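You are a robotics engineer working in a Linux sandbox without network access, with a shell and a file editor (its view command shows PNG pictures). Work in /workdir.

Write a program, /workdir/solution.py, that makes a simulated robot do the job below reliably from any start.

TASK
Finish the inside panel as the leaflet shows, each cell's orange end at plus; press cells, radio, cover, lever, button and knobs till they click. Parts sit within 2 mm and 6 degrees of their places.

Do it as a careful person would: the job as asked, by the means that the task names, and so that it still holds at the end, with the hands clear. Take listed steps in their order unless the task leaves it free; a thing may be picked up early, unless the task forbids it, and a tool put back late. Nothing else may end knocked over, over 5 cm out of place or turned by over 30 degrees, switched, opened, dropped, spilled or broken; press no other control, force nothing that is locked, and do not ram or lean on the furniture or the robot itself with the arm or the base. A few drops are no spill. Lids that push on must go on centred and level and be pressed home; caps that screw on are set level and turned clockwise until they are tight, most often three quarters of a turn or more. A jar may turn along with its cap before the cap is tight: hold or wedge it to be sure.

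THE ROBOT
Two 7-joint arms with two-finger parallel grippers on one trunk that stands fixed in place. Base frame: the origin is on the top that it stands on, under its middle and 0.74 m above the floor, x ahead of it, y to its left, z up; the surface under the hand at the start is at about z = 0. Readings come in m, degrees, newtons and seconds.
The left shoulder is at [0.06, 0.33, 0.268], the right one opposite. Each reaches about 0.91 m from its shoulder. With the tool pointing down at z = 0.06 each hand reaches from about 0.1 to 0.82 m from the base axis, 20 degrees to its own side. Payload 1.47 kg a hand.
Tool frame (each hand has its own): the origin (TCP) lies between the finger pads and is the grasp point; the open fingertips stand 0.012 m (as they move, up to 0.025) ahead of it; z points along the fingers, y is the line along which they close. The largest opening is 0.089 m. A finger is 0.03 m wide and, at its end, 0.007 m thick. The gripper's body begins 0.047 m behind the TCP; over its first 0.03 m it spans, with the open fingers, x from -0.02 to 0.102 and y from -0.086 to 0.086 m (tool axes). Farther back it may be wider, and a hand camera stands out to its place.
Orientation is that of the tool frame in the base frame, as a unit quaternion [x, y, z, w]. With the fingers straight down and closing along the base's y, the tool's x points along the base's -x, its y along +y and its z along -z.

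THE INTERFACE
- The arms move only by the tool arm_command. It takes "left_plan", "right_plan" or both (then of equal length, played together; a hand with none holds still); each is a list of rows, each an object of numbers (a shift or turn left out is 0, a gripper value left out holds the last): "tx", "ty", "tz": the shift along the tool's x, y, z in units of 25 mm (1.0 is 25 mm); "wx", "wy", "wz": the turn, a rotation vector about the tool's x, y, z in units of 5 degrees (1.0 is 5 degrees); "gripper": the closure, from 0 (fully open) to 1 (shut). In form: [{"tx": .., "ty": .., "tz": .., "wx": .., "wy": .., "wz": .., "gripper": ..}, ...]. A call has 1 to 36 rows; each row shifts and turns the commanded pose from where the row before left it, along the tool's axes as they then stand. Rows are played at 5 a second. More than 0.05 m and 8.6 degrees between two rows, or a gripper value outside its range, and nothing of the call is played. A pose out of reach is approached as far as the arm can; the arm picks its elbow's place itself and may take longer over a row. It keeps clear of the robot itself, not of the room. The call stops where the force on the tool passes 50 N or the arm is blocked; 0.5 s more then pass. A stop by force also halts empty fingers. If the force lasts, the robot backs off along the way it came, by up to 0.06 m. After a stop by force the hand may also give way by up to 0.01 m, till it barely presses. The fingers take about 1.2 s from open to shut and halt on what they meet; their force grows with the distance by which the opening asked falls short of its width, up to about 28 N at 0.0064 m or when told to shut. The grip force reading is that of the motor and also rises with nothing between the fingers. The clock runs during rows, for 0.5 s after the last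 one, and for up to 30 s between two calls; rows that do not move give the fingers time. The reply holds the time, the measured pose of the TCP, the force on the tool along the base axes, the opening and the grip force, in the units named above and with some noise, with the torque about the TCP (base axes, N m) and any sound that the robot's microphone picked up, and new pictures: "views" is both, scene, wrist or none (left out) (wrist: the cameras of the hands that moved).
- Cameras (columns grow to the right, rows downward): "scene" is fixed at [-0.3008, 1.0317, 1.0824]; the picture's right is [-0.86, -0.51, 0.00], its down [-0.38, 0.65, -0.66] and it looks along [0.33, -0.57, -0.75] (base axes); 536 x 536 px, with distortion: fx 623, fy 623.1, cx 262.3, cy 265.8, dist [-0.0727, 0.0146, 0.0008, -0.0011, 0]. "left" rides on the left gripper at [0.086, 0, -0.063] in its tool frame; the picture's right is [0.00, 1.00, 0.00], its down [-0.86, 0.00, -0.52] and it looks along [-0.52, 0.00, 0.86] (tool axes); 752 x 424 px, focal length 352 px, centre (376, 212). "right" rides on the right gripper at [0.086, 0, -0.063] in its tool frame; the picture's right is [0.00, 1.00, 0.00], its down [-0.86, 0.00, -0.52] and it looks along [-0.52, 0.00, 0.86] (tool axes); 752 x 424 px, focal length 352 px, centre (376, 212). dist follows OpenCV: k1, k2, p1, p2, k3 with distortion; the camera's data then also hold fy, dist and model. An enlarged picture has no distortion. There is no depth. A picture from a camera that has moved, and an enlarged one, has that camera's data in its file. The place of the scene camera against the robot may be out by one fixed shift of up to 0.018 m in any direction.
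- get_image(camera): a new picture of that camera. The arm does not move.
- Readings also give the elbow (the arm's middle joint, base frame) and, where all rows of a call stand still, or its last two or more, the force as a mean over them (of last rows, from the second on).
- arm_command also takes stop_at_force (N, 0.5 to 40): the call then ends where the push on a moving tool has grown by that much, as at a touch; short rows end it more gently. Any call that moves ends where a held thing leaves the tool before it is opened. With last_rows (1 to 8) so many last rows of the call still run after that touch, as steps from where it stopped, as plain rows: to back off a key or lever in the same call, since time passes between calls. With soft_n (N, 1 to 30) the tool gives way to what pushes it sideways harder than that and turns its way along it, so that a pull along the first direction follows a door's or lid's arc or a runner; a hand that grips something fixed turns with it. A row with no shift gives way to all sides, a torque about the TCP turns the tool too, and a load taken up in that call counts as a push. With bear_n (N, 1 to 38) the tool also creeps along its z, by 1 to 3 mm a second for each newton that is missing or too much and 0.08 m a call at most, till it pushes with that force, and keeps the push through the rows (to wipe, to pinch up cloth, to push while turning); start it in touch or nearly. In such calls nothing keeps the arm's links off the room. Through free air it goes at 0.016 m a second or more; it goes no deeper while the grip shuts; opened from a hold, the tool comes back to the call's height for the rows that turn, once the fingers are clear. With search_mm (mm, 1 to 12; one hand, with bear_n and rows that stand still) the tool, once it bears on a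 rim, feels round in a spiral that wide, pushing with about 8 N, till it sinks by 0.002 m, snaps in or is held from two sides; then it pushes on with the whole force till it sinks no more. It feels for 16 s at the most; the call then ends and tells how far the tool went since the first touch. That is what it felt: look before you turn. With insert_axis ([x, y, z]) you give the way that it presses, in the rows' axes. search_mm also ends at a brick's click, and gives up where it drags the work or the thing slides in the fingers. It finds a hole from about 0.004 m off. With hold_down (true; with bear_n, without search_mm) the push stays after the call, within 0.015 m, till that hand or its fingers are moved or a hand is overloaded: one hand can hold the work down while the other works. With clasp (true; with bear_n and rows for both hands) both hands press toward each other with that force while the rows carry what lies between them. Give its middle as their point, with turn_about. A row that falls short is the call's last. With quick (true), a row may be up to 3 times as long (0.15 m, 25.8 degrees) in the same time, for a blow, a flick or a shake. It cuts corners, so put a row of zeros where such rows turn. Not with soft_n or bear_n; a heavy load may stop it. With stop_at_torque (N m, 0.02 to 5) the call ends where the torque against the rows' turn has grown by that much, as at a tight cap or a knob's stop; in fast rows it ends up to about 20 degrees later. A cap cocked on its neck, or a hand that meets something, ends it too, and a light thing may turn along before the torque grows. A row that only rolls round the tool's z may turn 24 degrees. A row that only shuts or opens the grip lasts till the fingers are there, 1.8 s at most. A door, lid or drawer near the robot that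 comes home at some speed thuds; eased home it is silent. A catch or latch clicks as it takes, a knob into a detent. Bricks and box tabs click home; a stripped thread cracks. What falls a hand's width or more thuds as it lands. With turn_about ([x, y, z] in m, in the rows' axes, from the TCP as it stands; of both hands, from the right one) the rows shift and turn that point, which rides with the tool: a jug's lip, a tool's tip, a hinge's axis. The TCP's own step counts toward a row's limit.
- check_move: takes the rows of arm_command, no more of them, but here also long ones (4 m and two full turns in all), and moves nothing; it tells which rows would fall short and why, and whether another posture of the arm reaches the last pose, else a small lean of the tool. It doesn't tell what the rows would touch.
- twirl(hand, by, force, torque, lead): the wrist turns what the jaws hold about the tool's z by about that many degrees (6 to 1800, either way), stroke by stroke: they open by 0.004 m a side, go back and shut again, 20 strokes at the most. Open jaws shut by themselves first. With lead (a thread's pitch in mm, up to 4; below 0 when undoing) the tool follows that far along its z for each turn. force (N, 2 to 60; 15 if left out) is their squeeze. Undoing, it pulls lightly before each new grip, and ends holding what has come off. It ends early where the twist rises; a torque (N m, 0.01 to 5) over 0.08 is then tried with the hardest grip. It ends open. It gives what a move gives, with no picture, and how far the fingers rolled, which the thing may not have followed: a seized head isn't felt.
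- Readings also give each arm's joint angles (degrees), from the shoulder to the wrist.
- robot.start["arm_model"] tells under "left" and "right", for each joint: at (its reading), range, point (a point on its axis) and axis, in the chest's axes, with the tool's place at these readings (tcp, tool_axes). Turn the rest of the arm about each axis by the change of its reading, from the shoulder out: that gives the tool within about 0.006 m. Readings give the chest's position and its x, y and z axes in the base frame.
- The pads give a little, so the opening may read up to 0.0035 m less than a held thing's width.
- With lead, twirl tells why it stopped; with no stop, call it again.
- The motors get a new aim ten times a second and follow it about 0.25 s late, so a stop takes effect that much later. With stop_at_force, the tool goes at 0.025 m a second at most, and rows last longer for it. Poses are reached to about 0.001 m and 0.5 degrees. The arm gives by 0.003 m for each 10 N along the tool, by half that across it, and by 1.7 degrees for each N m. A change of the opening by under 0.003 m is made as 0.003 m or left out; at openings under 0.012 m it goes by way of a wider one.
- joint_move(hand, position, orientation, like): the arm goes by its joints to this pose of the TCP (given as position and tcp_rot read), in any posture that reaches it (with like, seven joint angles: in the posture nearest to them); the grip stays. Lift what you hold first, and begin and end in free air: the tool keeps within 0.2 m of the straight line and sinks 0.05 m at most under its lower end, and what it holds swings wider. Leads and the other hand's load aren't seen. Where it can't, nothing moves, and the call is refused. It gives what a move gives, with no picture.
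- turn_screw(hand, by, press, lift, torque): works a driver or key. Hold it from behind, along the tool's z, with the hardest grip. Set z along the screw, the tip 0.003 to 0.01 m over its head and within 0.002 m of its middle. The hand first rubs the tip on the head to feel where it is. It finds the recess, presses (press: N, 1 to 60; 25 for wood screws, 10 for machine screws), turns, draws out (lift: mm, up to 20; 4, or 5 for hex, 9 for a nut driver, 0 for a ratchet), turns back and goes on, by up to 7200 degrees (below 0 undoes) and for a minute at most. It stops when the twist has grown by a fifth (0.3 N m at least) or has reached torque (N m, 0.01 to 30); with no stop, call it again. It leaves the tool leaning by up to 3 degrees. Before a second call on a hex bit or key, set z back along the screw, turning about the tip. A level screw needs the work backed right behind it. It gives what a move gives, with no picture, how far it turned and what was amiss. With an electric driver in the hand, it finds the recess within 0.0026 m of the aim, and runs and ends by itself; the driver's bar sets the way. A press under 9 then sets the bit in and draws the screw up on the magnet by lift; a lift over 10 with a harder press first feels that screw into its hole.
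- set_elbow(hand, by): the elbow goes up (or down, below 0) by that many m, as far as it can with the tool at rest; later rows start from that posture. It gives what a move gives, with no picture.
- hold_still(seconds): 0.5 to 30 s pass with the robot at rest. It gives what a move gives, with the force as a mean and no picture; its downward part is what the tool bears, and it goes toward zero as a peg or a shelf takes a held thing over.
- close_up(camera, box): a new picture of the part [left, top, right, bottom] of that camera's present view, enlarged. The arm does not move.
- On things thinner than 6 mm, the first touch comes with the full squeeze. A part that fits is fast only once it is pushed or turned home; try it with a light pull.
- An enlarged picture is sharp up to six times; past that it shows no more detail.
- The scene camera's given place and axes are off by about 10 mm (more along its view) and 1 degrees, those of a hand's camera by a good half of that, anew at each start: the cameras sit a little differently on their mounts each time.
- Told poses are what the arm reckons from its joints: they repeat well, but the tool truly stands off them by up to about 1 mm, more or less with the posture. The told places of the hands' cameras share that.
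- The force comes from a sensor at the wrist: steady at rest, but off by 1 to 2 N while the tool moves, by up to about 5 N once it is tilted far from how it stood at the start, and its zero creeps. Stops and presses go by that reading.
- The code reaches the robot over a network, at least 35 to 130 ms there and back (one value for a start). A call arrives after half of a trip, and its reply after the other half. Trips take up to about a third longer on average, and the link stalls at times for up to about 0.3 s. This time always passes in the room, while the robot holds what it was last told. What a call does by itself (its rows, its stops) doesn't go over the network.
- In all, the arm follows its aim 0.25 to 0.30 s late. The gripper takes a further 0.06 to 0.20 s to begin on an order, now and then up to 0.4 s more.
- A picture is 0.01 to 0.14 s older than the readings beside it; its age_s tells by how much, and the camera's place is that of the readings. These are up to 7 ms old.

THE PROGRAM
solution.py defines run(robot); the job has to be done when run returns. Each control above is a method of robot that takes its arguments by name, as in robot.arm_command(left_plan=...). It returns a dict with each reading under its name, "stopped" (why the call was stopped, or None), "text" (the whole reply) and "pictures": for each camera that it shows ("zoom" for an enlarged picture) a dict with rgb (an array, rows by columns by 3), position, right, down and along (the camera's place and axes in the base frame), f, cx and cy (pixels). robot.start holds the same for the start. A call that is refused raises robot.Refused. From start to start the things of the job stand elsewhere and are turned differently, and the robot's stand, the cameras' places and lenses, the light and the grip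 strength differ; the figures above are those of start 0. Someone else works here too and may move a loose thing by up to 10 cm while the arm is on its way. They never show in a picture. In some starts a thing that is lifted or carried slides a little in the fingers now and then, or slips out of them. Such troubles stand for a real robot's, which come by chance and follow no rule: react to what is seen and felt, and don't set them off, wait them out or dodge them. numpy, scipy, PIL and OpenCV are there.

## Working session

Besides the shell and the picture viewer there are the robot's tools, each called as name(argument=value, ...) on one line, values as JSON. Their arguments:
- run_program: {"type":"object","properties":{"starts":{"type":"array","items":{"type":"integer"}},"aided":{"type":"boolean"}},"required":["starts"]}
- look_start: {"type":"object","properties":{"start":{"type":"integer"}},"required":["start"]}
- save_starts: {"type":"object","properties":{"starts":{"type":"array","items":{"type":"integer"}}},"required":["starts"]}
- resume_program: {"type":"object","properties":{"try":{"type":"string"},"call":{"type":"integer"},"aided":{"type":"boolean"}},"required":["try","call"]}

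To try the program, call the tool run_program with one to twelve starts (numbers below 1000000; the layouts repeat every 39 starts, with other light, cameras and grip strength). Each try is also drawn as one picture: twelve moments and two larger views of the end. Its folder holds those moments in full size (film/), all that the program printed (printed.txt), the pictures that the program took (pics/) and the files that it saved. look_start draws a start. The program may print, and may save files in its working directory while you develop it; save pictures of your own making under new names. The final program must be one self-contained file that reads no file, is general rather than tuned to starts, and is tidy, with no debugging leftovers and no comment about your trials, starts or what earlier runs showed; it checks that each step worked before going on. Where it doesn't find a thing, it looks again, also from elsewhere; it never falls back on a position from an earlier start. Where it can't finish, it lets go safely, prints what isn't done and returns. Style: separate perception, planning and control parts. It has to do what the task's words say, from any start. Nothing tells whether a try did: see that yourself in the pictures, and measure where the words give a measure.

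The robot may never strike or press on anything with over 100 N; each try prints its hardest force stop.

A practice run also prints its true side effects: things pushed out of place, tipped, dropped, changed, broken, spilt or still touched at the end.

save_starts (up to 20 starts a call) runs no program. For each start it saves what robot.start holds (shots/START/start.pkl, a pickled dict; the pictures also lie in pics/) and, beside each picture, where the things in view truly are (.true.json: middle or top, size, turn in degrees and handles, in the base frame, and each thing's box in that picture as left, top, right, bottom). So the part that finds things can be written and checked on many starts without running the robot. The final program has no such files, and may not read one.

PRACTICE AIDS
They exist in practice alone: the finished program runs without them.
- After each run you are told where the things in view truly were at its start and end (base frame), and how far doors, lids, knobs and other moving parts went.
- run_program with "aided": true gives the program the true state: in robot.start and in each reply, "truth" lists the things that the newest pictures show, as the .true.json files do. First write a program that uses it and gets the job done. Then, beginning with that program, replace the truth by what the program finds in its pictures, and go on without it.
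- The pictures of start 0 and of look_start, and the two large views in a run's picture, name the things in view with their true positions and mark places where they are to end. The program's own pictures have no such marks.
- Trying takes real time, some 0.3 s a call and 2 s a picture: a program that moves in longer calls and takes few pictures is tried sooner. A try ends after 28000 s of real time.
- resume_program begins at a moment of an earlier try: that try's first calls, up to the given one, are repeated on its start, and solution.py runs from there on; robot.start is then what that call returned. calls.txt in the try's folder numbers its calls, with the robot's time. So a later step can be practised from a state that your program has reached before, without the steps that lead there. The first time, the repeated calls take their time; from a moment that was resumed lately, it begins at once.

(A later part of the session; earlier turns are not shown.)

View /workdir/dev/lay0.png

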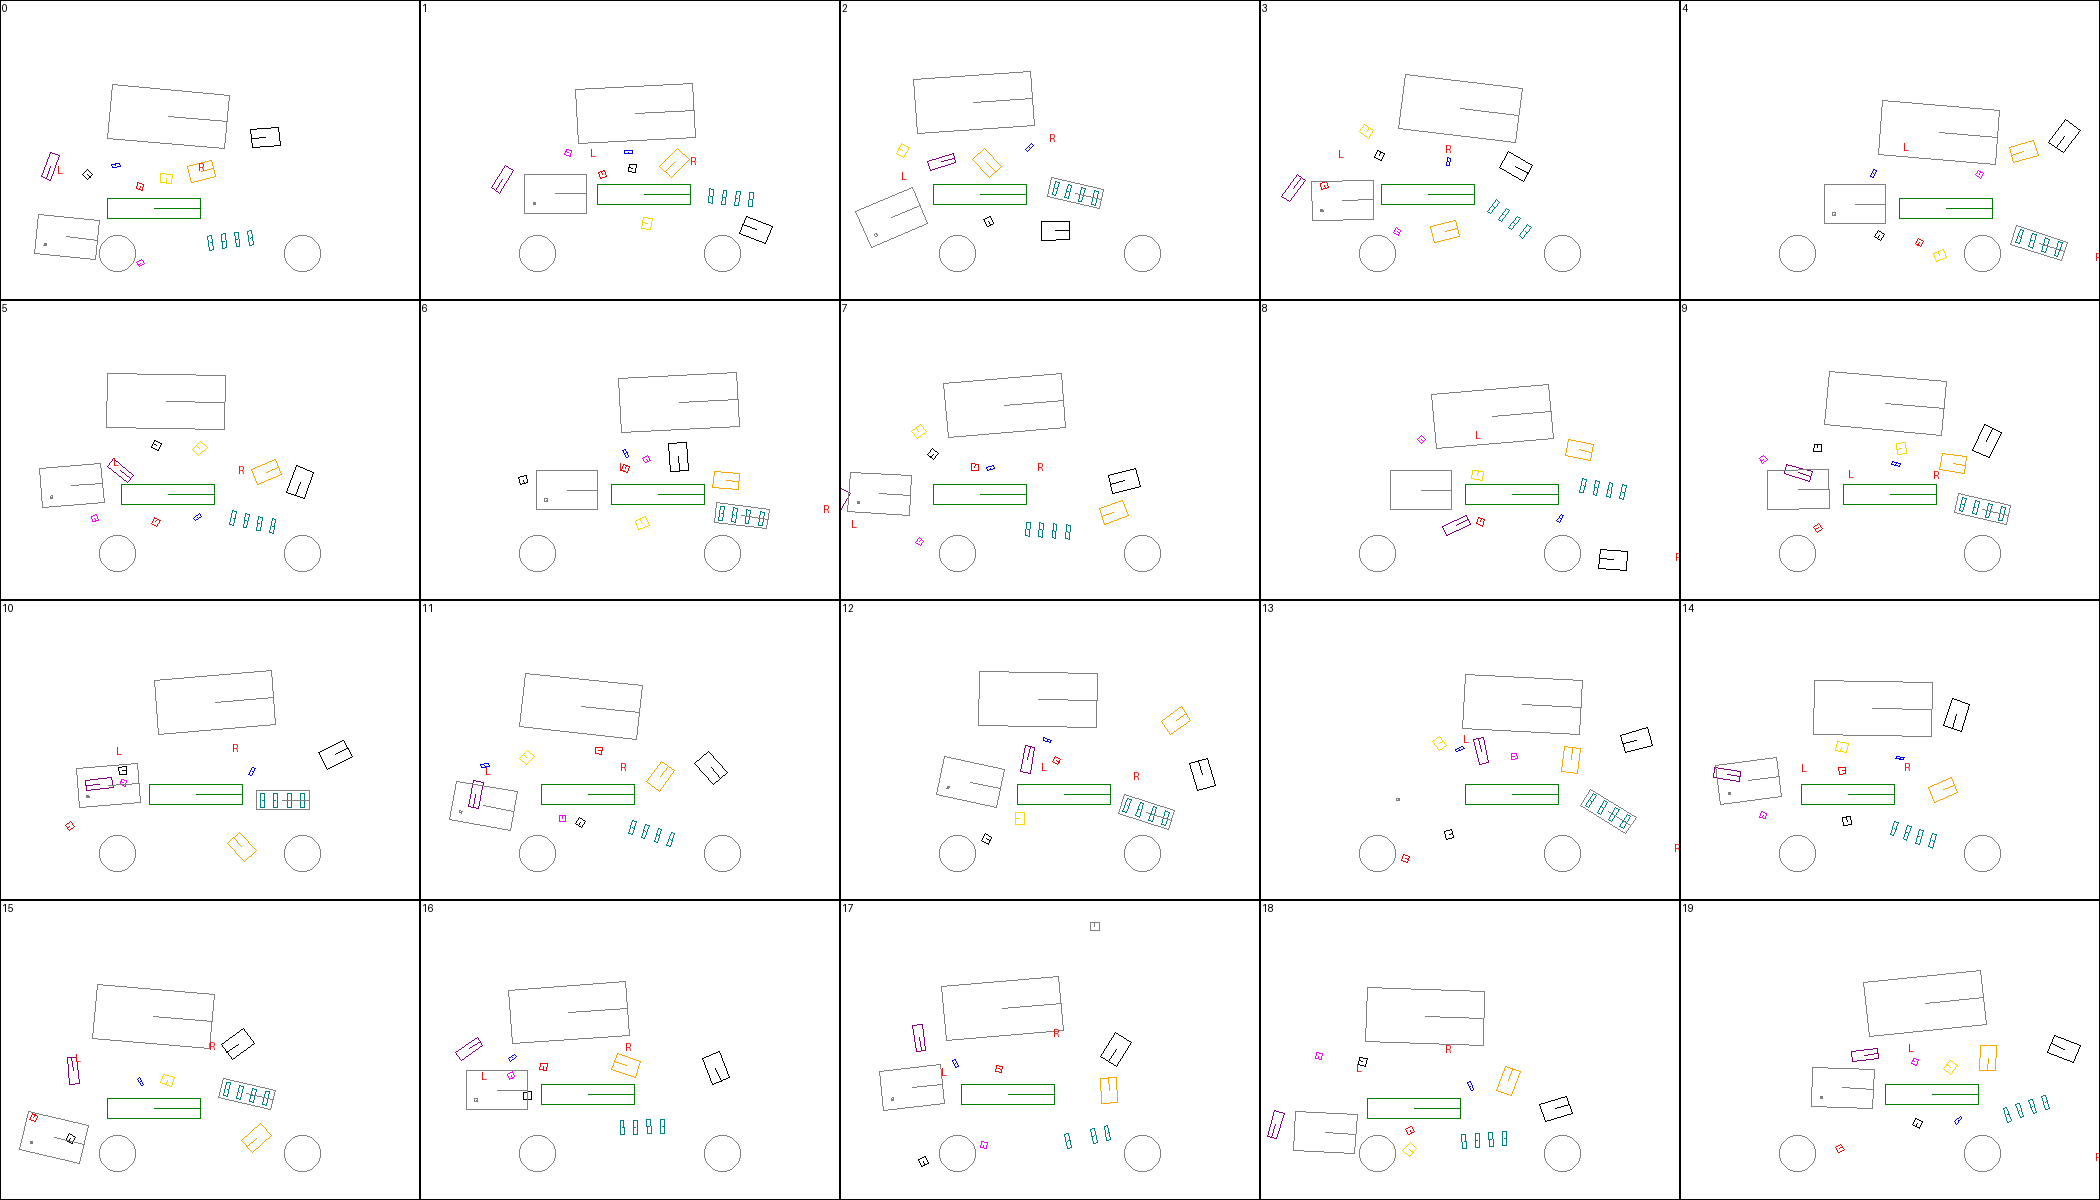

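View /workdir/dev/lay20.png

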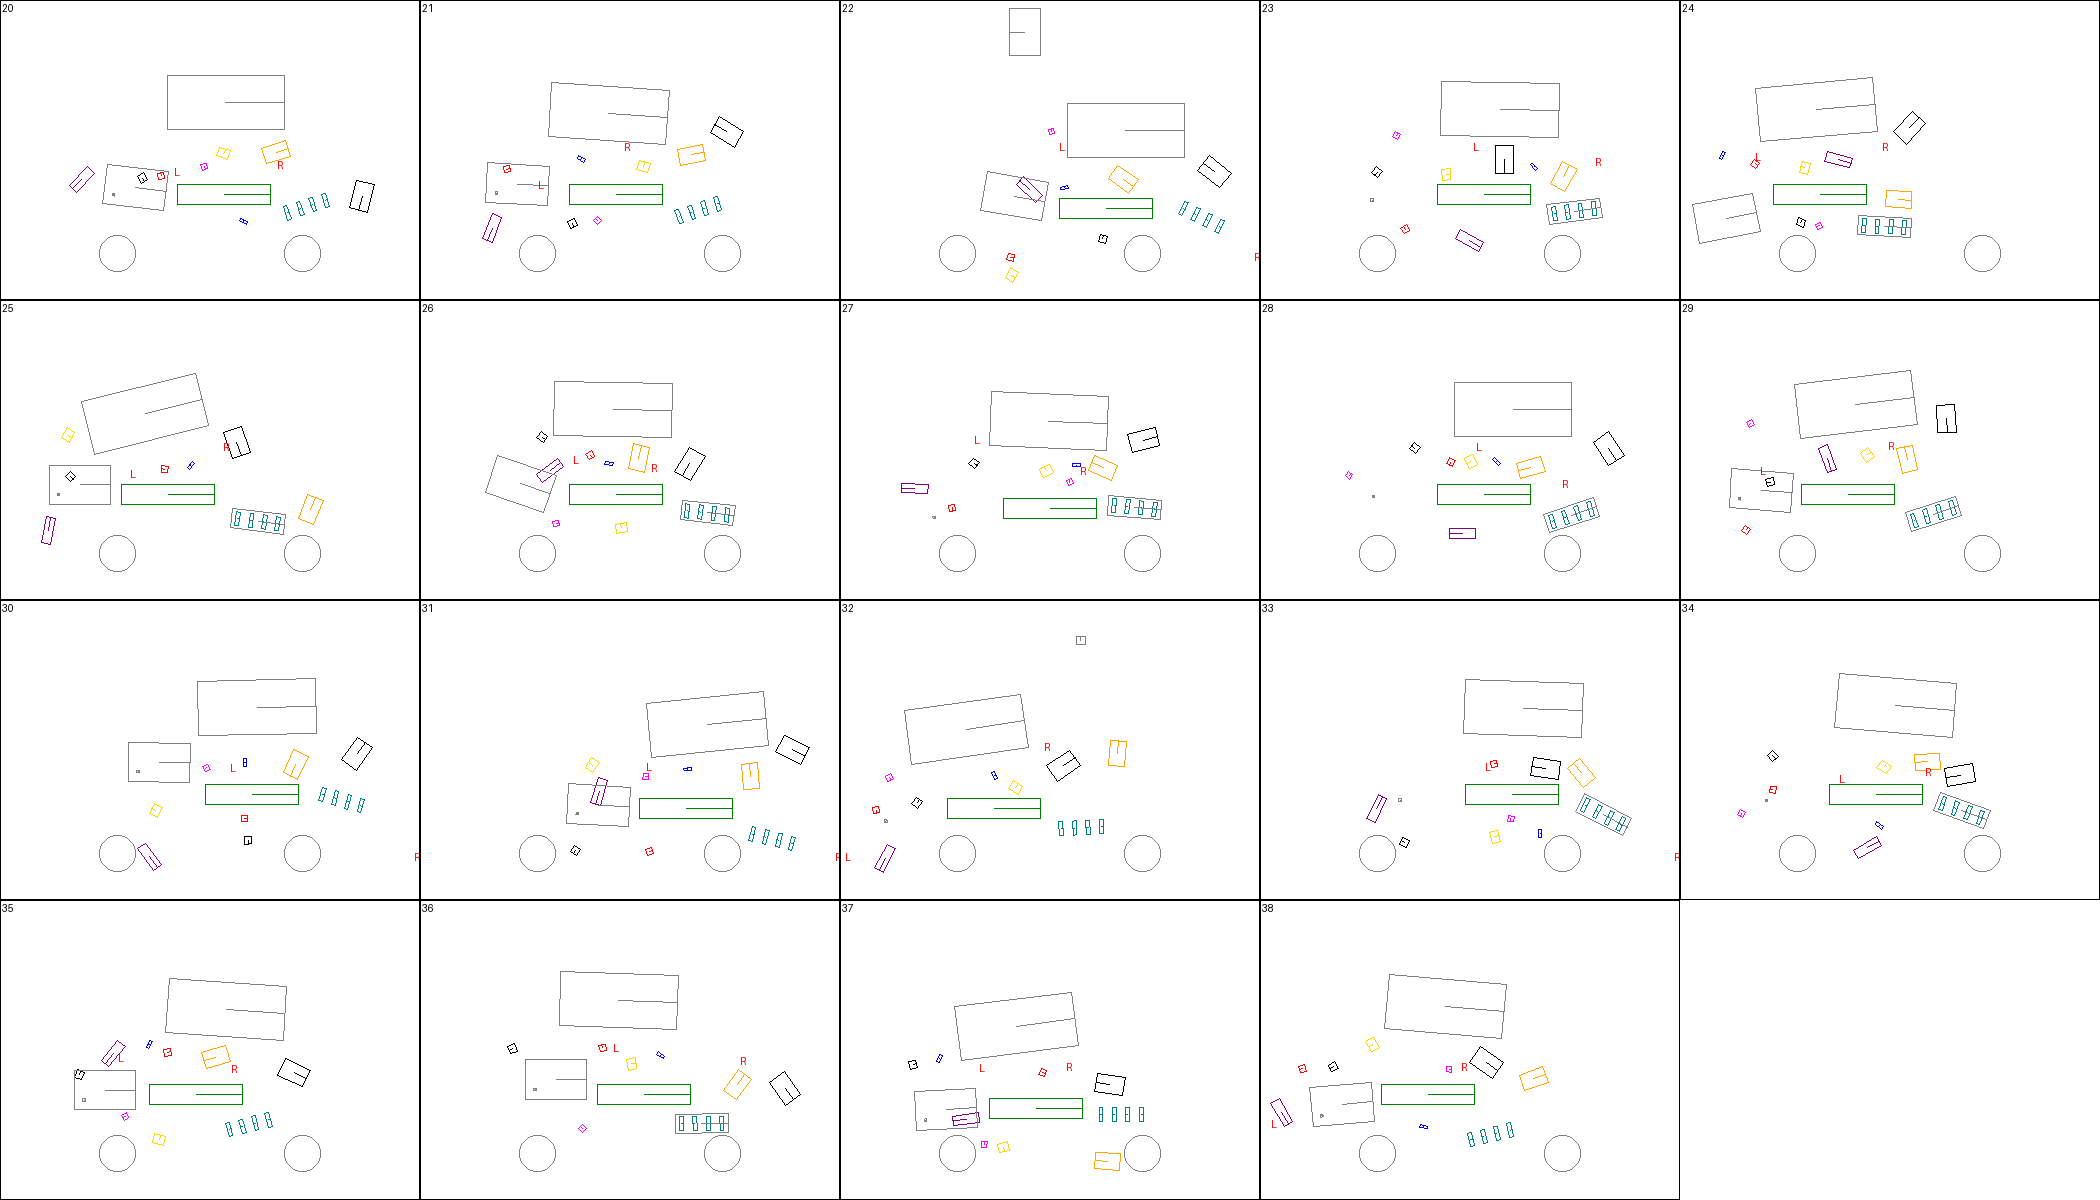

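```bash
cd /workdir; cat > dev/base.py <<'E'
import numpy as np, cv2, pickle, time
from scipy.spatial.transform import Rotation as Rot

def Rz(d): return Rot.from_euler('z', d, degrees=True).as_matrix()
def Ry(d): return Rot.from_euler('y', d, degrees=True).as_matrix()
def Rx(d): return Rot.from_euler('x', d, degrees=True).as_matrix()
DOWN = np.diag([-1., 1., -1.])
def down(yaw=0, pitch=0): return Rz(yaw) @ DOWN @ Ry(pitch)
CAM = np.array([0.086, 0, -0.063])

class Bot:
    def __init__(s, robot):
        s.r = robot; s.last = robot.start; s.n = 0
    def pose(s, h):
        return np.array(s.last[h+'_position'], float), Rot.from_quat(s.last[h+'_tcp_rot']).as_matrix()
    def call(s, name, **k):
        o = getattr(s.r, name)(**k)
        if 'left_position' in o: s.last = o
        return o
    def rows(s, p0, R0, p1, R1, step=0.04, ang=8., grip=None):
        rv = Rot.from_matrix(R0.T @ R1).as_rotvec(degrees=True)
        n = int(max(1, np.ceil(np.linalg.norm(p1-p0)/step), np.ceil(np.linalg.norm(rv)/ang)))
        out = []; R = R0
        for i in range(n):
            t = R.T @ (p1-p0)/n/0.025; w = rv/n/5
            row = dict(tx=t[0], ty=t[1], tz=t[2], wx=w[0], wy=w[1], wz=w[2])
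            row = {k: float(v) for k, v in row.items()}
            if grip is not None: row['gripper'] = grip
            out.append(row); R = R @ Rot.from_rotvec(rv/n, degrees=True).as_matrix()
        return out
    def go(s, h, p, R=None, step=0.04, grip=None, **k):
        p0, R0 = s.pose(h)
        if R is None: R = R0
        rows = s.rows(p0, R0, np.array(p, float), R, step, grip=grip)
        for i in range(0, len(rows), 36):
            o = s.call('arm_command', **{h+'_plan': rows[i:i+36]}, **k)
        p1, R1 = s.pose(h)
        print('go', h, np.round(p, 4), 'err mm', np.round((p1-p)*1000, 1), 'deg', round(np.degrees(Rot.from_matrix(R.T@R1).magnitude()), 2), o['stopped'], 'q', s.last[h+'_joint angles'], 'F', s.last[h+'_contact_force'], 't', s.last['clock'])
        return o
    def save(s, name, pic):
        pickle.dump(dict(pic=pic, last={k: v for k, v in s.last.items() if k != 'pictures'}), open(name+'.pkl', 'wb'))
        cv2.imwrite(name+'.png', pic['rgb'][:, :, ::-1])
    def shot(s, h, name):
        o = s.r.get_image(camera=h); pic = o['pictures'][h]; s.save(name, pic); return pic
    def zoom(s, h, box, name):
        o = s.r.close_up(camera=h, box=[int(b) for b in box]); pic = o['pictures']['zoom']; s.save(name, pic); return pic

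def project(pic, P):
    d = np.asarray(P, float) - pic['position']
    z = d @ pic['along']
    return np.stack([pic['cx'] + pic['f']*(d @ pic['right'])/z, pic['cy'] + pic['f']*(d @ pic['down'])/z], -1)
E
cat > dev/e1.py <<'E'
def run(robot):
    b = Bot(robot)
    print([m for m in dir(robot) if not m.startswith('_')])
    import os; print(os.getcwd())
    o = b.go('right', [0.33, -0.25, 0.30], down(0))
    print(o['text']); print(o.keys())
    R = down(0, -22)
    o = b.go('left', np.array([0.30, 0.17, 0.30]) - R @ CAM, R)
    pic = b.shot('left', 'leaf')
    o = robot.close_up(camera='left', box=[100,0,652,424]); print(o['text']); print({k:(v.shape if k=='rgb' else v) for k,v in o['pictures']['zoom'].items()})
    for i in range(4):
        for j in range(3):
            b.zoom('left', [116+i*130-10, 22+j*125-10, 116+(i+1)*130+10, 22+(j+1)*125+10], f'leaf_{i}{j}')
E
cat dev/base.py dev/e1.py > solution.py; python3 -c "
exec(open('dev/base.py').read())
R=down(0,-22);print(R@np.array([-.52,0,.86]))"
```

```text
[ 0.80429727  0.         -0.60258269]
```

run_program(starts=[0])

```text
start 0: the program ran to its end; ended at 7 s after 16 calls; force stops 0; side effects: none; picture: runs/004_start0/film.png
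truly, at the start (base frame, m): cell carrier middle [0.352, 0.03, 0.011], turned -75.0 degrees; return spring cassette middle [0.327, 0.156, 0.009], turned 177.0 degrees; lever spindle middle [0.092, 0.589, 0.025], turned -96.0 degrees; radio module middle [0.373, 0.336, 0.005], turned 11.0 degrees; alkaline cell middle [0.097, -0.002, 0.012], turned -83.0 degrees; alkaline cell middle [0.103, -0.05, 0.012], turned 97.0 degrees; alkaline cell middle [0.109, -0.097, 0.012], turned 97.0 degrees; alkaline cell middle [0.114, -0.145, 0.012], turned -83.0 degrees; cell cover middle [0.474, -0.198, 0.009], turned 94.0 degrees; paddle lever middle [0.371, 0.569, 0.01], turned 160.0 degrees; lever button middle [0.025, 0.247, 0.007], turned 122.0 degrees; thumb turn knob middle [0.341, 0.437, 0.013], turned -135.0 degrees; privacy turn knob middle [0.299, 0.25, 0.013], turned 165.0 degrees; inside panel leaflet middle [0.547, 0.148, 0.133], turned -95.0 degrees; inside panel housing middle [0.22, 0.2, 0.022], turned -90.0 degrees; lever parts board middle [0.118, 0.511, 0.013], turned -96.0 degrees
truly, at the end (base frame, m): cell carrier middle [0.352, 0.03, 0.011], turned -75.0 degrees; return spring cassette middle [0.327, 0.156, 0.009], turned 177.0 degrees; lever spindle middle [0.092, 0.589, 0.025], turned -96.0 degrees; radio module middle [0.373, 0.336, 0.005], turned 11.0 degrees; cell cover middle [0.474, -0.198, 0.009], turned 94.0 degrees; paddle lever middle [0.371, 0.569, 0.01], turned 160.0 degrees; lever button middle [0.025, 0.247, 0.007], turned 122.0 degrees; thumb turn knob middle [0.341, 0.437, 0.013], turned -135.0 degrees; privacy turn knob middle [0.299, 0.25, 0.013], turned 165.0 degrees; inside panel leaflet middle [0.547, 0.148, 0.133], turned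 -95.0 degrees; inside panel housing middle [0.22, 0.2, 0.022], turned -90.0 degrees
['Refused', 'start']
/workdir/runs/004_start0
go right [ 0.33 -0.25  0.3 ] err mm [-0.1 -0.1  0. ] deg 0.28 None q [32.4, -40.5, -11.5, 139.0, -7.4, 80.9, -155.4] F [-0.2, -0.3, 0.4] t 2.3
clock: 2.3
left_position: [0.3779, 0.5476, 0.3065]
left_tcp_rot: [0.0, 1.0, 0.0, 0.0]
left_contact_force: [0.0, 0.0, 0.0]
left_wrist_torque: [0.0, 0.0, 0.0]
left_finger_gap: 0.0888
left_grip_force: 0.1
left_joint angles: [-41.1, -18.3, 5.8, 122.5, 1.9, 75.8, 143.9]
left_elbow: [0.031, 0.2981, 0.5629]
right_position: [0.3299, -0.2501, 0.3]
right_tcp_rot: [-0.001, 1.0, 0.002, 0.001]
right_contact_force: [-0.2, -0.3, 0.4]
right_wrist_torque: [0.04, -0.04, 0.0]
right_finger_gap: 0.0888
right_grip_force: 0.1
right_joint angles: [32.4, -40.5, -11.5, 139.0, -7.4, 80.9, -155.4]
right_elbow: [-0.0621, -0.42, 0.524]
right joints allow a turn about the tool's z of: [360.0, -100.0]
chest position: [-0.0002, 0.0001, 0.268]
chest axes: [[1.0, -0.0001, 0.0], [0.0001, 1.0, 0.0], [0.0, 0.0, 1.0]]
dict_keys(['stopped', 'text', 'clock', 'left_position', 'left_tcp_rot', 'left_contact_force', 'left_wrist_torque', 'left_finger_gap', 'left_grip_force', 'left_joint angles', 'left_elbow', 'right_position', 'right_tcp_rot', 'right_contact_force', 'right_wrist_torque', 'right_finger_gap', 'right_grip_force', 'right_joint angles', 'right_elbow', "right joints allow a turn about the tool's z of", 'chest position', 'chest axes', 'pictures'])
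go left [0.4033 0.17   0.2738] err mm [-0.1 -0.3 -0.4] deg 0.15 None q [-37.1, -61.2, 51.2, 143.3, 46.8, 65.0, 169.8] F [-0.1, 0.4, 0.0] t 5.1
1.00 times; it has an f, cx and cy of its own
{'position': array([0.2998, 0.1692, 0.2998]), 'right': array([-6.e-04,  1.e+00, -2.e-04]), 'down': array([6.027e-01, 6.000e-04, 7.980e-01]), 'along': array([ 7.980e-01,  3.000e-04, -6.027e-01]), 'f': 351.5, 'cx': 376.0, 'cy': 212.0, 'age_s': 0.106, 'rgb': (424, 752, 3)}
```

```bash
cd /workdir; ls runs/004_start0 runs/004_start0/pics; cat runs/004_start0/calls.txt | cut -c1-200; python3 -c "
import pickle
d=pickle.load(open('runs/004_start0/leaf_11.pkl','rb'))['pic'];print({k:(v.shape if k=='rgb' else v) for k,v in d.items()})"
```

```text
runs/004_start0:
calls.txt
film
film.png
leaf.pkl
leaf.png
leaf_00.pkl
leaf_00.png
leaf_01.pkl
leaf_01.png
leaf_02.pkl
leaf_02.png
leaf_10.pkl
leaf_10.png
leaf_11.pkl
leaf_11.png
leaf_12.pkl
leaf_12.png
leaf_20.pkl
leaf_20.png
leaf_21.pkl
leaf_21.png
leaf_22.pkl
leaf_22.png
leaf_30.pkl
leaf_30.png
leaf_31.pkl
leaf_31.png
leaf_32.pkl
leaf_32.png
pics
printed.txt
solution.py

runs/004_start0/pics:
000_left.json
000_left.png
000_right.json
000_right.png
000_scene.json
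000_scene.png
004_left.json
004_left.png
005_zoom.json
005_zoom.png
006_zoom.json
006_zoom.png
007_zoom.json
007_zoom.png
008_zoom.json
008_zoom.png
009_zoom.json
009_zoom.png
010_zoom.json
010_zoom.png
011_zoom.json
011_zoom.png
012_zoom.json
012_zoom.png
013_zoom.json
013_zoom.png
014_zoom.json
014_zoom.png
015_zoom.json
015_zoom.png
016_zoom.json
016_zoom.png
017_zoom.json
017_zoom.png
1 2.3 s arm_command
2 5.1 s arm_command
3 5.2 s get_image
4 5.4 s close_up
5 5.5 s close_up
6 5.7 s close_up
7 5.8 s close_up
8 6.0 s close_up
9 6.2 s close_up
10 6.3 s close_up
11 6.5 s close_up
12 6.6 s close_up
13 6.8 s close_up
14 6.9 s close_up
15 7.1 s close_up
16 7.3 s close_up
{'position': array([0.2998, 0.1693, 0.2999]), 'right': array([-3.e-04,  1.e+00, -4.e-04]), 'down': array([6.028e-01, 5.000e-04, 7.979e-01]), 'along': array([ 7.979e-01, -1.000e-04, -6.028e-01]), 'f': 1028.0, 'cx': 566.1, 'cy': 219.3, 'age_s': 0.119, 'rgb': (424, 752, 3)}
```

View /workdir/runs/004_start0/leaf.png

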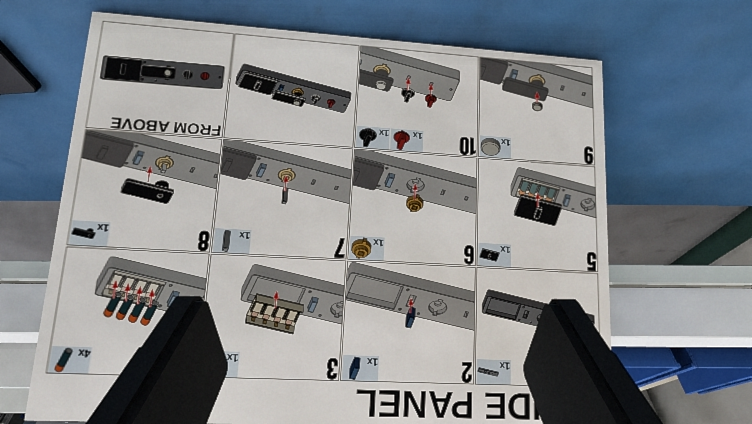

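View /workdir/runs/004_start0/film.png

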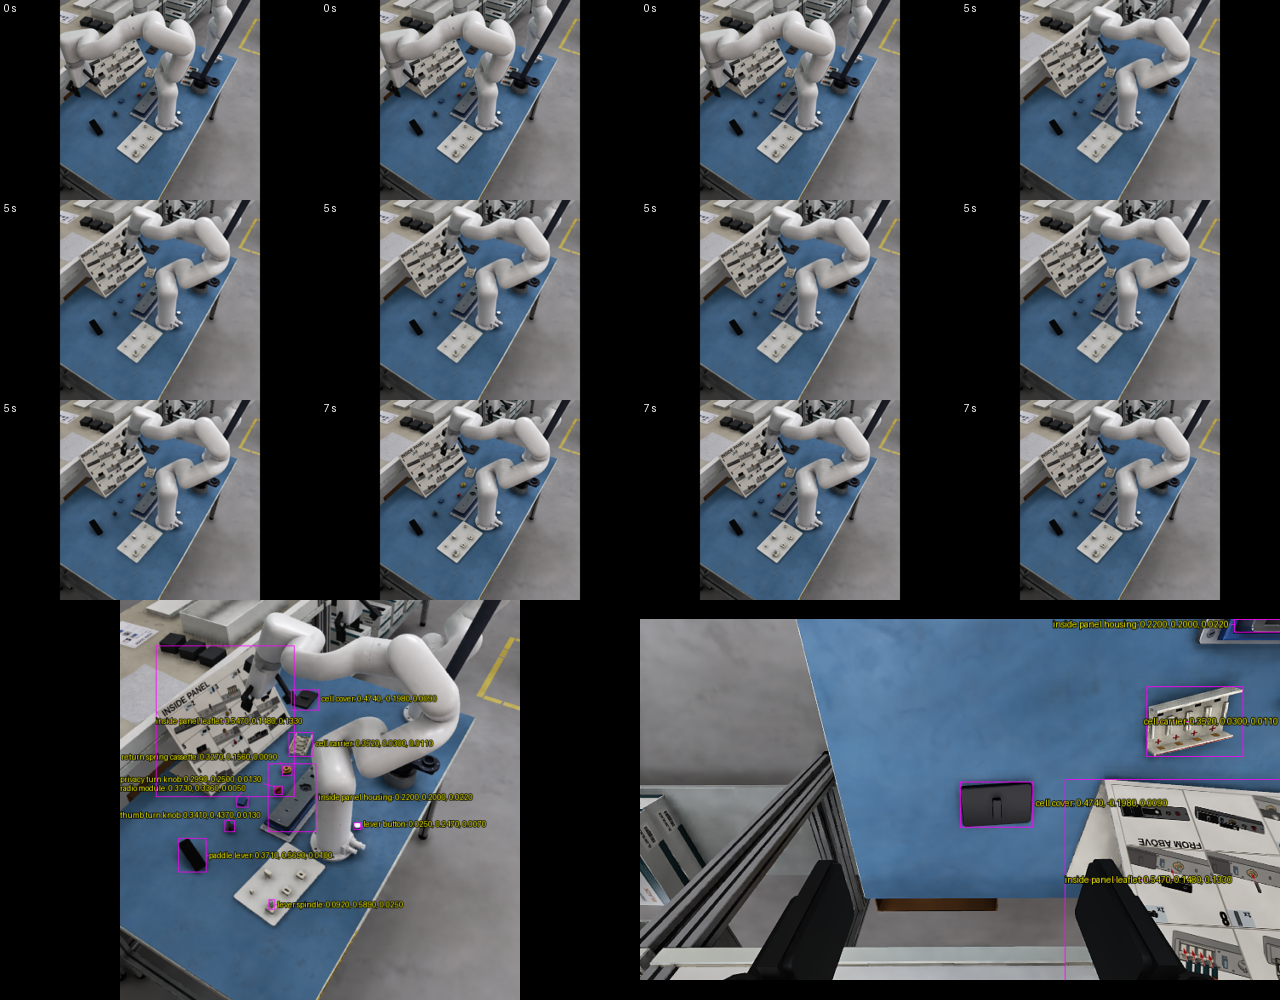

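```bash
cd /workdir; cat > dev/leafrect.py <<'E'
import pickle,numpy as np,cv2,glob
d='runs/004_start0/'
base=pickle.load(open(d+'leaf.pkl','rb'))['pic']
S=3
out=cv2.resize(base['rgb'],None,fx=S,fy=S,interpolation=cv2.INTER_CUBIC)
H,W=out.shape[:2]
u,v=np.meshgrid((np.arange(W)+.5)/S,(np.arange(H)+.5)/S)
for f in sorted(glob.glob(d+'leaf_*.pkl')):
    p=pickle.load(open(f,'rb'))['pic']
    mx=((u-376)/351.5*p['f']+p['cx']-.5).astype('f');my=((v-212)/351.5*p['f']+p['cy']-.5).astype('f')
    m=(mx>5)&(mx<745)&(my>5)&(my<418)
    r=cv2.remap(p['rgb'],mx,my,cv2.INTER_CUBIC);out[m]=r[m]
out=out[::-1,::-1][:, 400:2200]
cv2.imwrite('dev/leaf_all.png',out[:,:,::-1])
E
python3 dev/leafrect.py
```

```text
(no output)
```

View /workdir/dev/leaf_all.png

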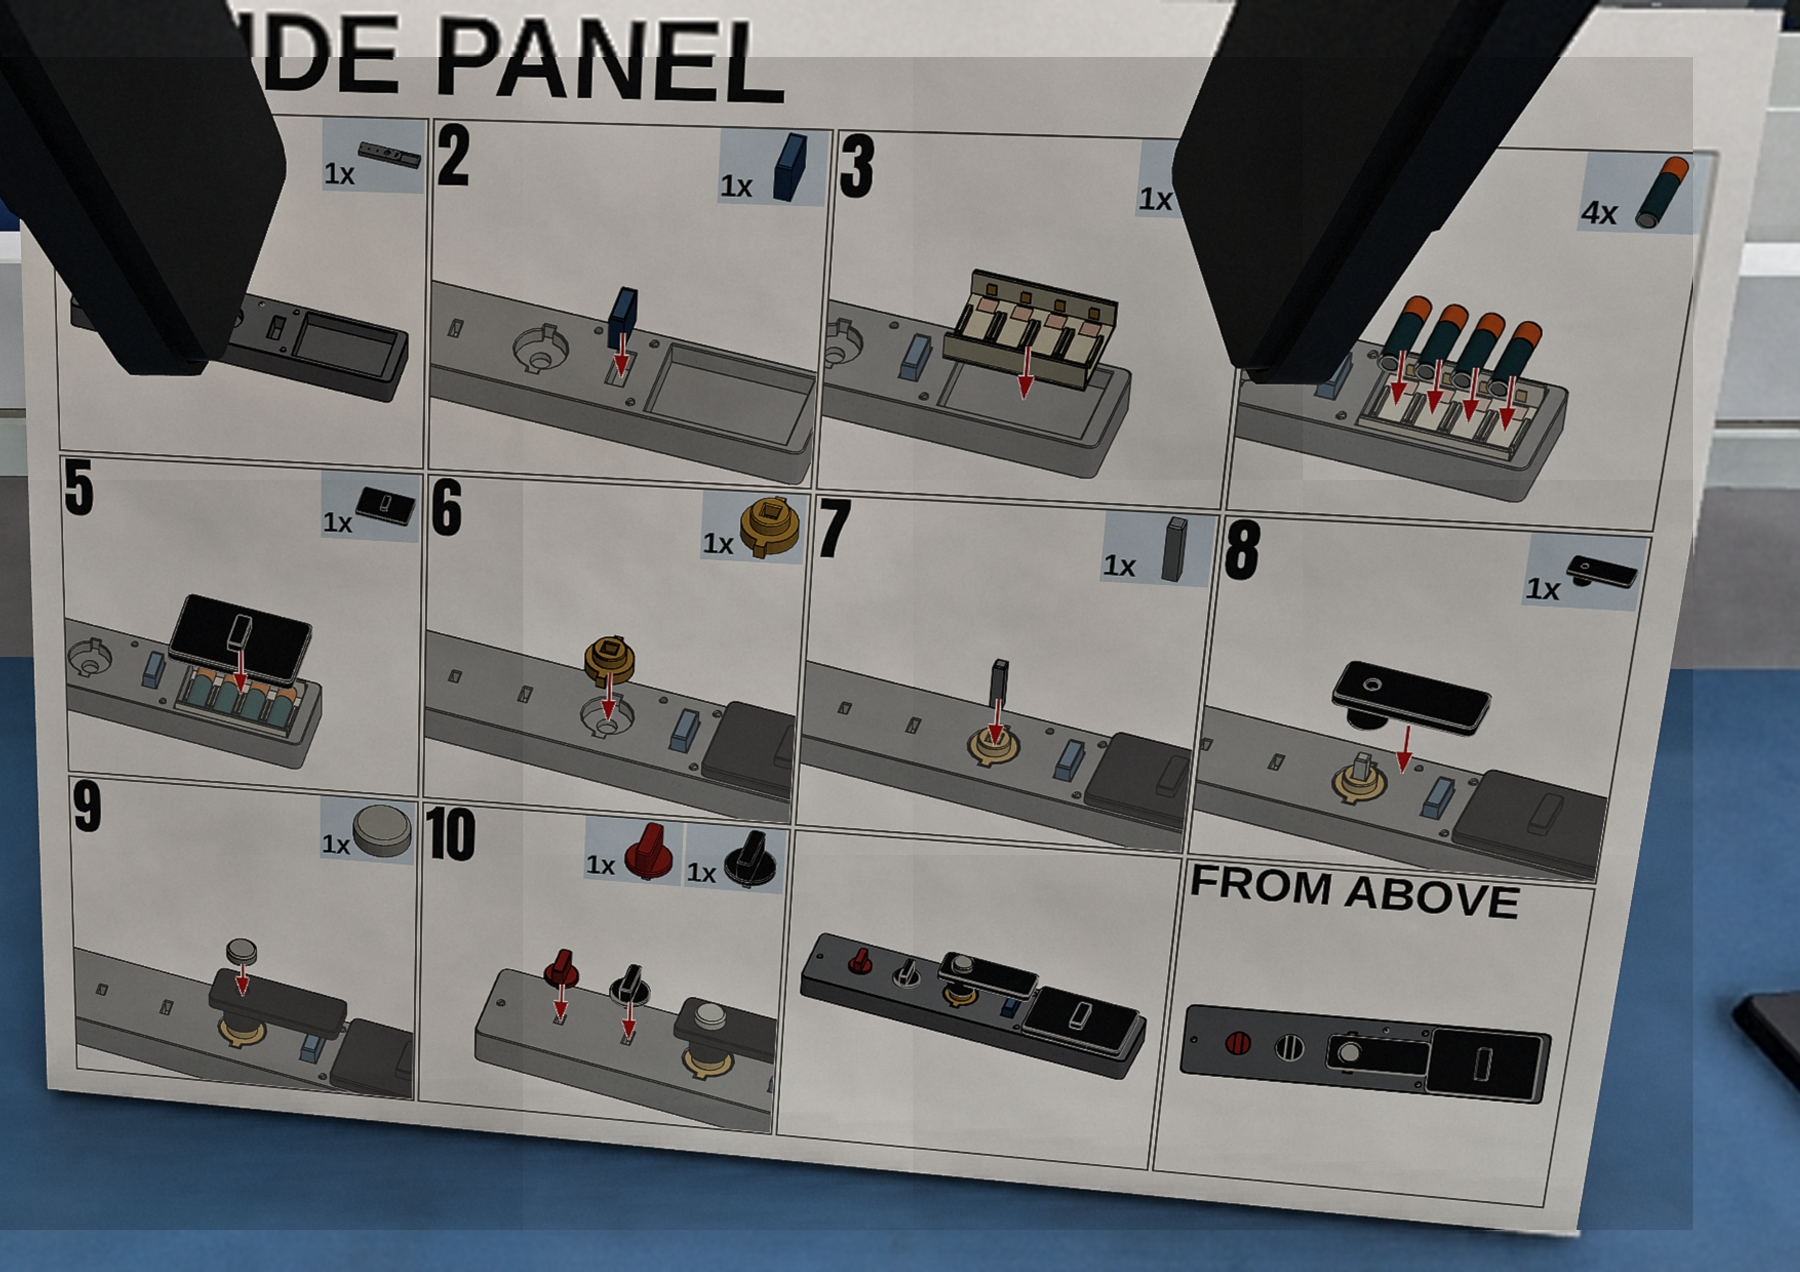

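```bash
cd /workdir; cat >> dev/base.py <<'E'

def view_pose(P, dist, yaw, pitch):
    """tool pose so that the camera axis passes through P at the distance dist"""
    R = down(yaw, pitch)
    a = R @ np.array([-0.5157, 0, 0.8567])
    return np.array(P) - a*dist - R @ CAM, R
def zoom_at(b, h, P, size, name):
    p, R = b.pose(h)
    pic = dict(position=p+R@CAM, right=R[:,1], down=R@np.array([-.8567,0,-.5157]), along=R@np.array([-.5157,0,.8567]), f=351.5, cx=376, cy=212)
    c = project(pic, P); z = (np.array(P)-pic['position'])@pic['along']
    hh = max(35, size/2*351.5/z); hw = hh*752/424
    c = np.clip(c, [hw, hh], [752-hw, 424-hh])
    return b.zoom(h, [c[0]-hw, c[1]-hh, c[0]+hw, c[1]+hh], name)
E
cat > dev/e2.py <<'E'
def run(robot):
    b = Bot(robot)
    b.go('left', [0.30, 0.60, 0.30], down(0))
    h='right'
    def look(name, P, size, views, dist=0.2):
        for i,(yaw,pitch) in enumerate(views):
            p,R = view_pose(P, dist, yaw, pitch)
            b.go(h, p, R)
            zoom_at(b, h, P, size, f'{name}_{i}')
    b.go(h, [0.3,0.04,0.25], down(0))
    look('carrier', [0.352,0.03,0.011], 0.085, [(15,31),(15,-8),(75,-8)])
    look('cover', [0.474,-0.198,0.009], 0.09, [(0,31),(0,-8)])
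    b.go(h, [0.25,-0.05,0.2], down(60))
    look('cell', [0.10,-0.026,0.012], 0.09, [(97,31),(97,-5),(40,-5)])
    b.go(h, [0.25,0.1,0.2], down(60))
    for k,y in enumerate([0.09,0.16,0.23,0.31]):
        look(f'hous{k}', [0.22,y,0.03], 0.10, [(90,31),(90,0)], 0.2)
    b.go(h, [0.25,0.1,0.2], down(60))
    look('cass', [0.327,0.156,0.009], 0.05, [(60,31),(60,-10),(0,-10)])
    look('red', [0.299,0.25,0.013], 0.04, [(75,31),(75,-10),(10,-10)])
    b.go(h, [0.25,0.1,0.25], down(60))
    b.go(h, [0.3,-0.2,0.25], down(0))
    h='left'
    b.go(h, [0.33,0.5,0.22], down(0))
    look('radio', [0.373,0.336,0.005], 0.04, [(11,31),(11,-10),(-60,-10)])
    look('thumb', [0.341,0.437,0.013], 0.04, [(-45,31),(-45,-10),(45,-10)])
    look('lever', [0.371,0.569,0.015], 0.10, [(70,31),(70,-20),(-20,-10)])
    b.go(h, [0.25,0.62,0.25], down(60))
    look('board', [0.105,0.55,0.015], 0.17, [(60,20),(60,0)], 0.26)
    zoom_at(b, h, [0.092,0.589,0.025], 0.06, 'spindle')
E
cat dev/base.py dev/e2.py > solution.py
```

```text
(no output)
```

run_program(starts=[0])

```text
start 0: the program ran to its end; ended at 89 s after 76 calls; force stops 0; side effects: none; picture: runs/005_start0/film.png
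truly, at the start (base frame, m): cell carrier middle [0.352, 0.03, 0.011], turned -75.0 degrees; return spring cassette middle [0.327, 0.156, 0.009], turned 177.0 degrees; lever spindle middle [0.092, 0.589, 0.025], turned -96.0 degrees; radio module middle [0.373, 0.336, 0.005], turned 11.0 degrees; alkaline cell middle [0.097, -0.002, 0.012], turned -83.0 degrees; alkaline cell middle [0.103, -0.05, 0.012], turned 97.0 degrees; alkaline cell middle [0.109, -0.097, 0.012], turned 97.0 degrees; alkaline cell middle [0.114, -0.145, 0.012], turned -83.0 degrees; cell cover middle [0.474, -0.198, 0.009], turned 94.0 degrees; paddle lever middle [0.371, 0.569, 0.01], turned 160.0 degrees; lever button middle [0.025, 0.247, 0.007], turned 122.0 degrees; thumb turn knob middle [0.341, 0.437, 0.013], turned -135.0 degrees; privacy turn knob middle [0.299, 0.25, 0.013], turned 165.0 degrees; inside panel leaflet middle [0.547, 0.148, 0.133], turned -95.0 degrees; inside panel housing middle [0.22, 0.2, 0.022], turned -90.0 degrees; lever parts board middle [0.118, 0.511, 0.013], turned -96.0 degrees
truly, at the end (base frame, m): cell carrier middle [0.352, 0.03, 0.011], turned -75.0 degrees; return spring cassette middle [0.327, 0.156, 0.009], turned 177.0 degrees; lever spindle middle [0.092, 0.589, 0.025], turned -96.0 degrees; radio module middle [0.373, 0.336, 0.005], turned 11.0 degrees; alkaline cell middle [0.097, -0.002, 0.012], turned -83.0 degrees; alkaline cell middle [0.103, -0.05, 0.012], turned 97.0 degrees; alkaline cell middle [0.109, -0.097, 0.012], turned 97.0 degrees; alkaline cell middle [0.114, -0.145, 0.012], turned -83.0 degrees; cell cover middle [0.474, -0.198, 0.009], turned 94.0 degrees; paddle lever middle [0.371, 0.569, 0.01], turned 160.0 degrees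; lever button middle [0.025, 0.247, 0.007], turned 122.0 degrees; thumb turn knob middle [0.341, 0.437, 0.013], turned -135.0 degrees; privacy turn knob middle [0.299, 0.25, 0.013], turned 165.0 degrees; lever parts board middle [0.118, 0.511, 0.013], turned -96.0 degrees; cell board middle [0.106, -0.074, 0.005], turned -83.0 degrees; inside panel housing middle [0.22, 0.2, 0.022], turned -90.0 degrees
47.4, 18.4, -43.6, 111.5, -157.2] F [0.3, 0.3, -0.6] t 48.4
go right [0.2898 0.2155 0.1167] err mm [-1.2  0.1 -0.5] deg 0.51 None q [12.3, 46.9, 67.0, 104.1, -53.6, 54.5, -155.3] F [0.0, 0.1, -0.6] t 50.5
go right [0.2638 0.2438 0.1167] err mm [ 1.3 -0.   0.4] deg 0.39 None q [33.7, 41.9, 51.0, 93.5, -47.0, 61.8, -89.6] F [-0.3, 0.6, -0.3] t 53.2
go right [0.25 0.1  0.25] err mm [-0.9  0.8  0.5] deg 0.34 None q [-17.6, 29.0, 97.0, 112.2, -30.2, 74.3, -150.8] F [-0.5, -0.1, -0.1] t 55.5
go right [ 0.3  -0.2   0.25] err mm [-0.5 -0.3  0.2] deg 0.38 None q [-88.7, 62.6, 137.0, 145.0, -37.2, 89.8, -111.4] F [-0.1, 0.8, 0.5] t 58.0
go left [0.33 0.5  0.22] err mm [-0.2  0.3  0.5] deg 0.16 None q [-40.2, -29.7, 7.1, 145.7, 3.8, 63.9, 144.4] F [-0.1, 0.0, 0.3] t 59.5
go left [0.4134 0.3438 0.1067] err mm [ 0.7 -0.2 -0.4] deg 0.28 None q [-114.0, -60.9, 93.1, 117.1, 46.8, 100.4, 145.0] F [0.1, -0.6, 0.0] t 62.5
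go left [0.338  0.3292 0.1087] err mm [-0.2  0.5  0.1] deg 0.5 None q [-47.9, -58.5, 59.2, 168.5, 59.7, 55.5, 151.1] F [-0.2, 0.0, 0.0] t 65.1
go left [0.3552 0.3669 0.1087] err mm [ 0.4  0.4 -0.3] deg 0.31 None q [-52.9, -31.8, 42.9, 160.9, 42.6, 49.3, 75.6] F [0.4, 0.3, -0.1] t 67.7
go left [0.3701 0.4079 0.1147] err mm [-0.6  0.1  0.9] deg 0.52 None q [-88.6, -34.3, 86.6, 140.0, 10.4, 63.5, 119.8] F [-0.5, -0.1, 0.1] t 69.9
go left [0.3158 0.4622 0.1167] err mm [-0.3 -0.3 -1.1] deg 0.39 None q [-63.3, -32.2, 32.4, 162.7, 36.2, 49.2, 75.2] F [-0.1, 0.0, -0.2] t 72.1
go left [0.3158 0.4118 0.1167] err mm [-0.4  0.7  0.6] deg 0.33 None q [-63.3, -61.2, 57.3, 168.6, 54.5, 58.2, 171.3] F [-0.2, 0.6, 0.1] t 75.3
go left [0.3851 0.6076 0.1167] err mm [ 1.5 -0.7  0.2] deg 0.66 None q [-170.5, -50.8, 106.5, 102.2, 47.0, 100.5, 170.3] F [0.6, 0.2, -0.1] t 77.3
go left [0.3528 0.519  0.1109] err mm [-0.3  0.2 -0.2] deg 0.74 None q [-96.7, -72.7, 79.0, 158.0, 75.4, 57.6, 175.0] F [-0.2, 0.6, 0.1] t 79.6
go left [0.3375 0.5812 0.1187] err mm [ 0.6  0.3 -0.5] deg 0.38 None q [-124.4, -40.3, 74.9, 144.5, 58.0, 61.4, 71.1] F [-0.2, 0.4, -0.2] t 82.8
go left [0.25 0.62 0.25] err mm [ 0.  -0.7  0.4] deg 0.36 None q [-135.9, -59.3, 55.9, 133.4, 45.5, 89.7, 141.3] F [-0.2, 0.3, 0.2] t 85.8
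go left [0.1097 0.5582 0.1816] err mm [-0.5 -1.1 -0.1] deg 0.26 None q [-141.9, -56.5, 58.0, 146.9, 30.3, 89.7, 128.4] F [-0.1, 0.2, 0.1] t 87.7
go left [0.081  0.5084 0.1747] err mm [ 0.   1.3 -0. ] deg 0.84 None q [-125.5, -79.0, 34.5, 168.6, 34.3, 88.2, 120.3] F [0.3, 0.2, 0.6] t 89.1
```

```bash
cd /workdir; cat > dev/mont.py <<'E'
import sys,cv2,numpy as np
# usage: mont.py out cols scale files...
out,cols,sc=sys.argv[1],int(sys.argv[2]),float(sys.argv[3])
ims=[]
for f in sys.argv[4:]:
    im=cv2.imread(f)
    if sc!=1: im=cv2.resize(im,None,fx=sc,fy=sc,interpolation=cv2.INTER_AREA)
    cv2.putText(im,f.split('/')[-1][:-4],(3,14),0,.5,(0,255,255),1);ims.append(im)
H=max(i.shape[0] for i in ims);W=max(i.shape[1] for i in ims)
rows=-(-len(ims)//cols)
M=np.zeros((rows*H,cols*W,3),np.uint8)
for k,im in enumerate(ims): M[k//cols*H:k//cols*H+im.shape[0],k%cols*W:k%cols*W+im.shape[1]]=im
cv2.imwrite(out,M)
E
D=runs/005_start0; python3 dev/mont.py dev/m1.png 2 1 $D/hous*.png; python3 dev/mont.py dev/m2.png 3 0.85 $D/carrier*.png $D/cell*.png $D/cover*.png $D/spindle.png $D/board*.png; head -20 $D/printed.txt
```

```text
go left [0.3 0.6 0.3] err mm [-0.7  0.   0.2] deg 0.16 None q [-45.5, -23.0, -2.5, 127.6, -0.9, 75.4, 132.4] F [0.0, 0.2, -0.1] t 1.3
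go right [0.3  0.04 0.25] err mm [ 0.1 -0.2 -0.5] deg 0.11 None q [47.5, -6.3, 9.2, 120.2, 1.0, 65.9, -123.8] F [-0.2, 0.6, 0.3] t 2.5
go right [0.3917 0.0406 0.1127] err mm [0.7 0.8 1.1] deg 0.41 None q [37.1, 35.1, 5.9, 87.3, 10.9, 85.7, -155.9] F [-0.1, -0.1, 0.3] t 4.2
go right [0.321  0.0217 0.1159] err mm [-0.9 -0.5 -1. ] deg 0.36 None q [47.4, 0.1, 7.8, 139.2, -9.7, 34.8, -132.2] F [-0.3, 0.4, 0.5] t 6.0
go right [ 0.3437 -0.001   0.1159] err mm [ 0.1  0.2 -0.2] deg 0.19 None q [-40.8, 49.3, 93.4, 135.8, -59.3, 56.3, -165.5] F [-0.3, 0.3, 0.2] t 10.2
go right [ 0.5151 -0.198   0.1107] err mm [-0.8  0.5  1.3] deg 0.48 None q [-31.5, 52.8, 63.3, 89.0, -29.9, 94.2, -142.0] F [0.0, -0.1, 0.8] t 13.3
go right [ 0.4419 -0.198   0.1139] err mm [ 0.6 -0.6 -1.1] deg 0.35 None q [-81.8, 28.6, 101.2, 144.2, -47.4, 43.5, -125.3] F [-0.8, 0.4, 0.4] t 15.1
go right [ 0.25 -0.05  0.2 ] err mm [-0.3  0.   0.8] deg 0.25 None q [-63.9, 41.1, 127.6, 142.7, -34.0, 69.3, -154.8] F [-0.4, 0.2, -0.3] t 17.5
go right [0.095  0.0148 0.1137] err mm [0.8 0.6 0.4] deg 0.45 None q [21.4, 30.3, 72.0, 121.5, -27.2, 84.3, -166.5] F [-0.2, -0.2, 0.1] t 19.4
go right [ 0.1032 -0.0523  0.1184] err mm [-1.2 -0.6 -0.4] deg 0.64 None q [-46.3, 55.0, 122.2, 163.7, -52.8, 59.6, -157.3] F [-0.5, -0.2, -0.2] t 21.2
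go right [ 0.0797 -0.043   0.1184] err mm [0.5 0.  0.2] deg 0.45 None q [-47.9, 39.8, 133.2, 161.8, -41.4, 53.0, -100.7] F [-0.5, 0.5, 0.3] t 23.8
go right [0.25 0.1  0.2 ] err mm [ 1.  -0.3 -0.3] deg 0.27 None q [-15.4, 27.6, 90.4, 118.2, -30.4, 65.3, -151.1] F [-0.2, 0.1, 0.7] t 25.8
go right [0.22   0.1311 0.1317] err mm [-0.6  0.5 -0.5] deg 0.31 None q [34.9, 51.1, 60.5, 82.6, -40.3, 103.3, -170.7] F [-0.3, 0.1, -0.3] t 27.6
go right [0.22   0.0729 0.1383] err mm [-0.7 -0.3 -0.1] deg 0.47 None q [-17.1, 43.3, 94.2, 129.4, -49.4, 64.7, -165.1] F [-0.9, 0.6, -0.2] t 29.2
go right [0.22   0.2011 0.1317] err mm [ 1.3 -0.5  0.9] deg 0.51 None q [52.6, 63.1, 55.2, 52.2, -45.1, 114.0, -176.0] F [0.0, 0.7, 0.3] t 30.9
go right [0.22   0.1429 0.1383] err mm [-0.2 -0.2 -1.3] deg 0.49 None q [2.5, 44.5, 81.6, 114.8, -49.2, 67.1, -165.2] F [0.3, 0.5, 0.4] t 32.5
go right [0.22   0.2711 0.1317] err mm [ -1.  -45.1   1.8] deg 10.88 None q [45.0, 59.1, 60.1, 64.0, -46.0, 100.7, -172.9] F [-0.4, 0.1, -0.7] t 33.9
go right [0.22   0.2129 0.1383] err mm [0.4 0.  0.5] deg 0.53 None q [19.4, 49.0, 72.3, 98.3, -49.9, 71.2, -166.2] F [-0.5, 0.0, 0.1] t 35.5
go right [0.22   0.3511 0.1317] err mm [   0.8 -100.9    5.3] deg 22.81 None q [36.8, 55.8, 64.2, 75.6, -48.1, 86.0, -170.3] F [-0.3, 0.1, 0.0] t 36.7
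go right [0.22   0.2929 0.1383] err mm [  1.6 -41.5  -1.5] deg 8.11 None q [37.1, 55.9, 64.1, 75.2, -48.2, 86.1, -170.5] F [-0.2, 0.3, 0.5] t 37.7
```

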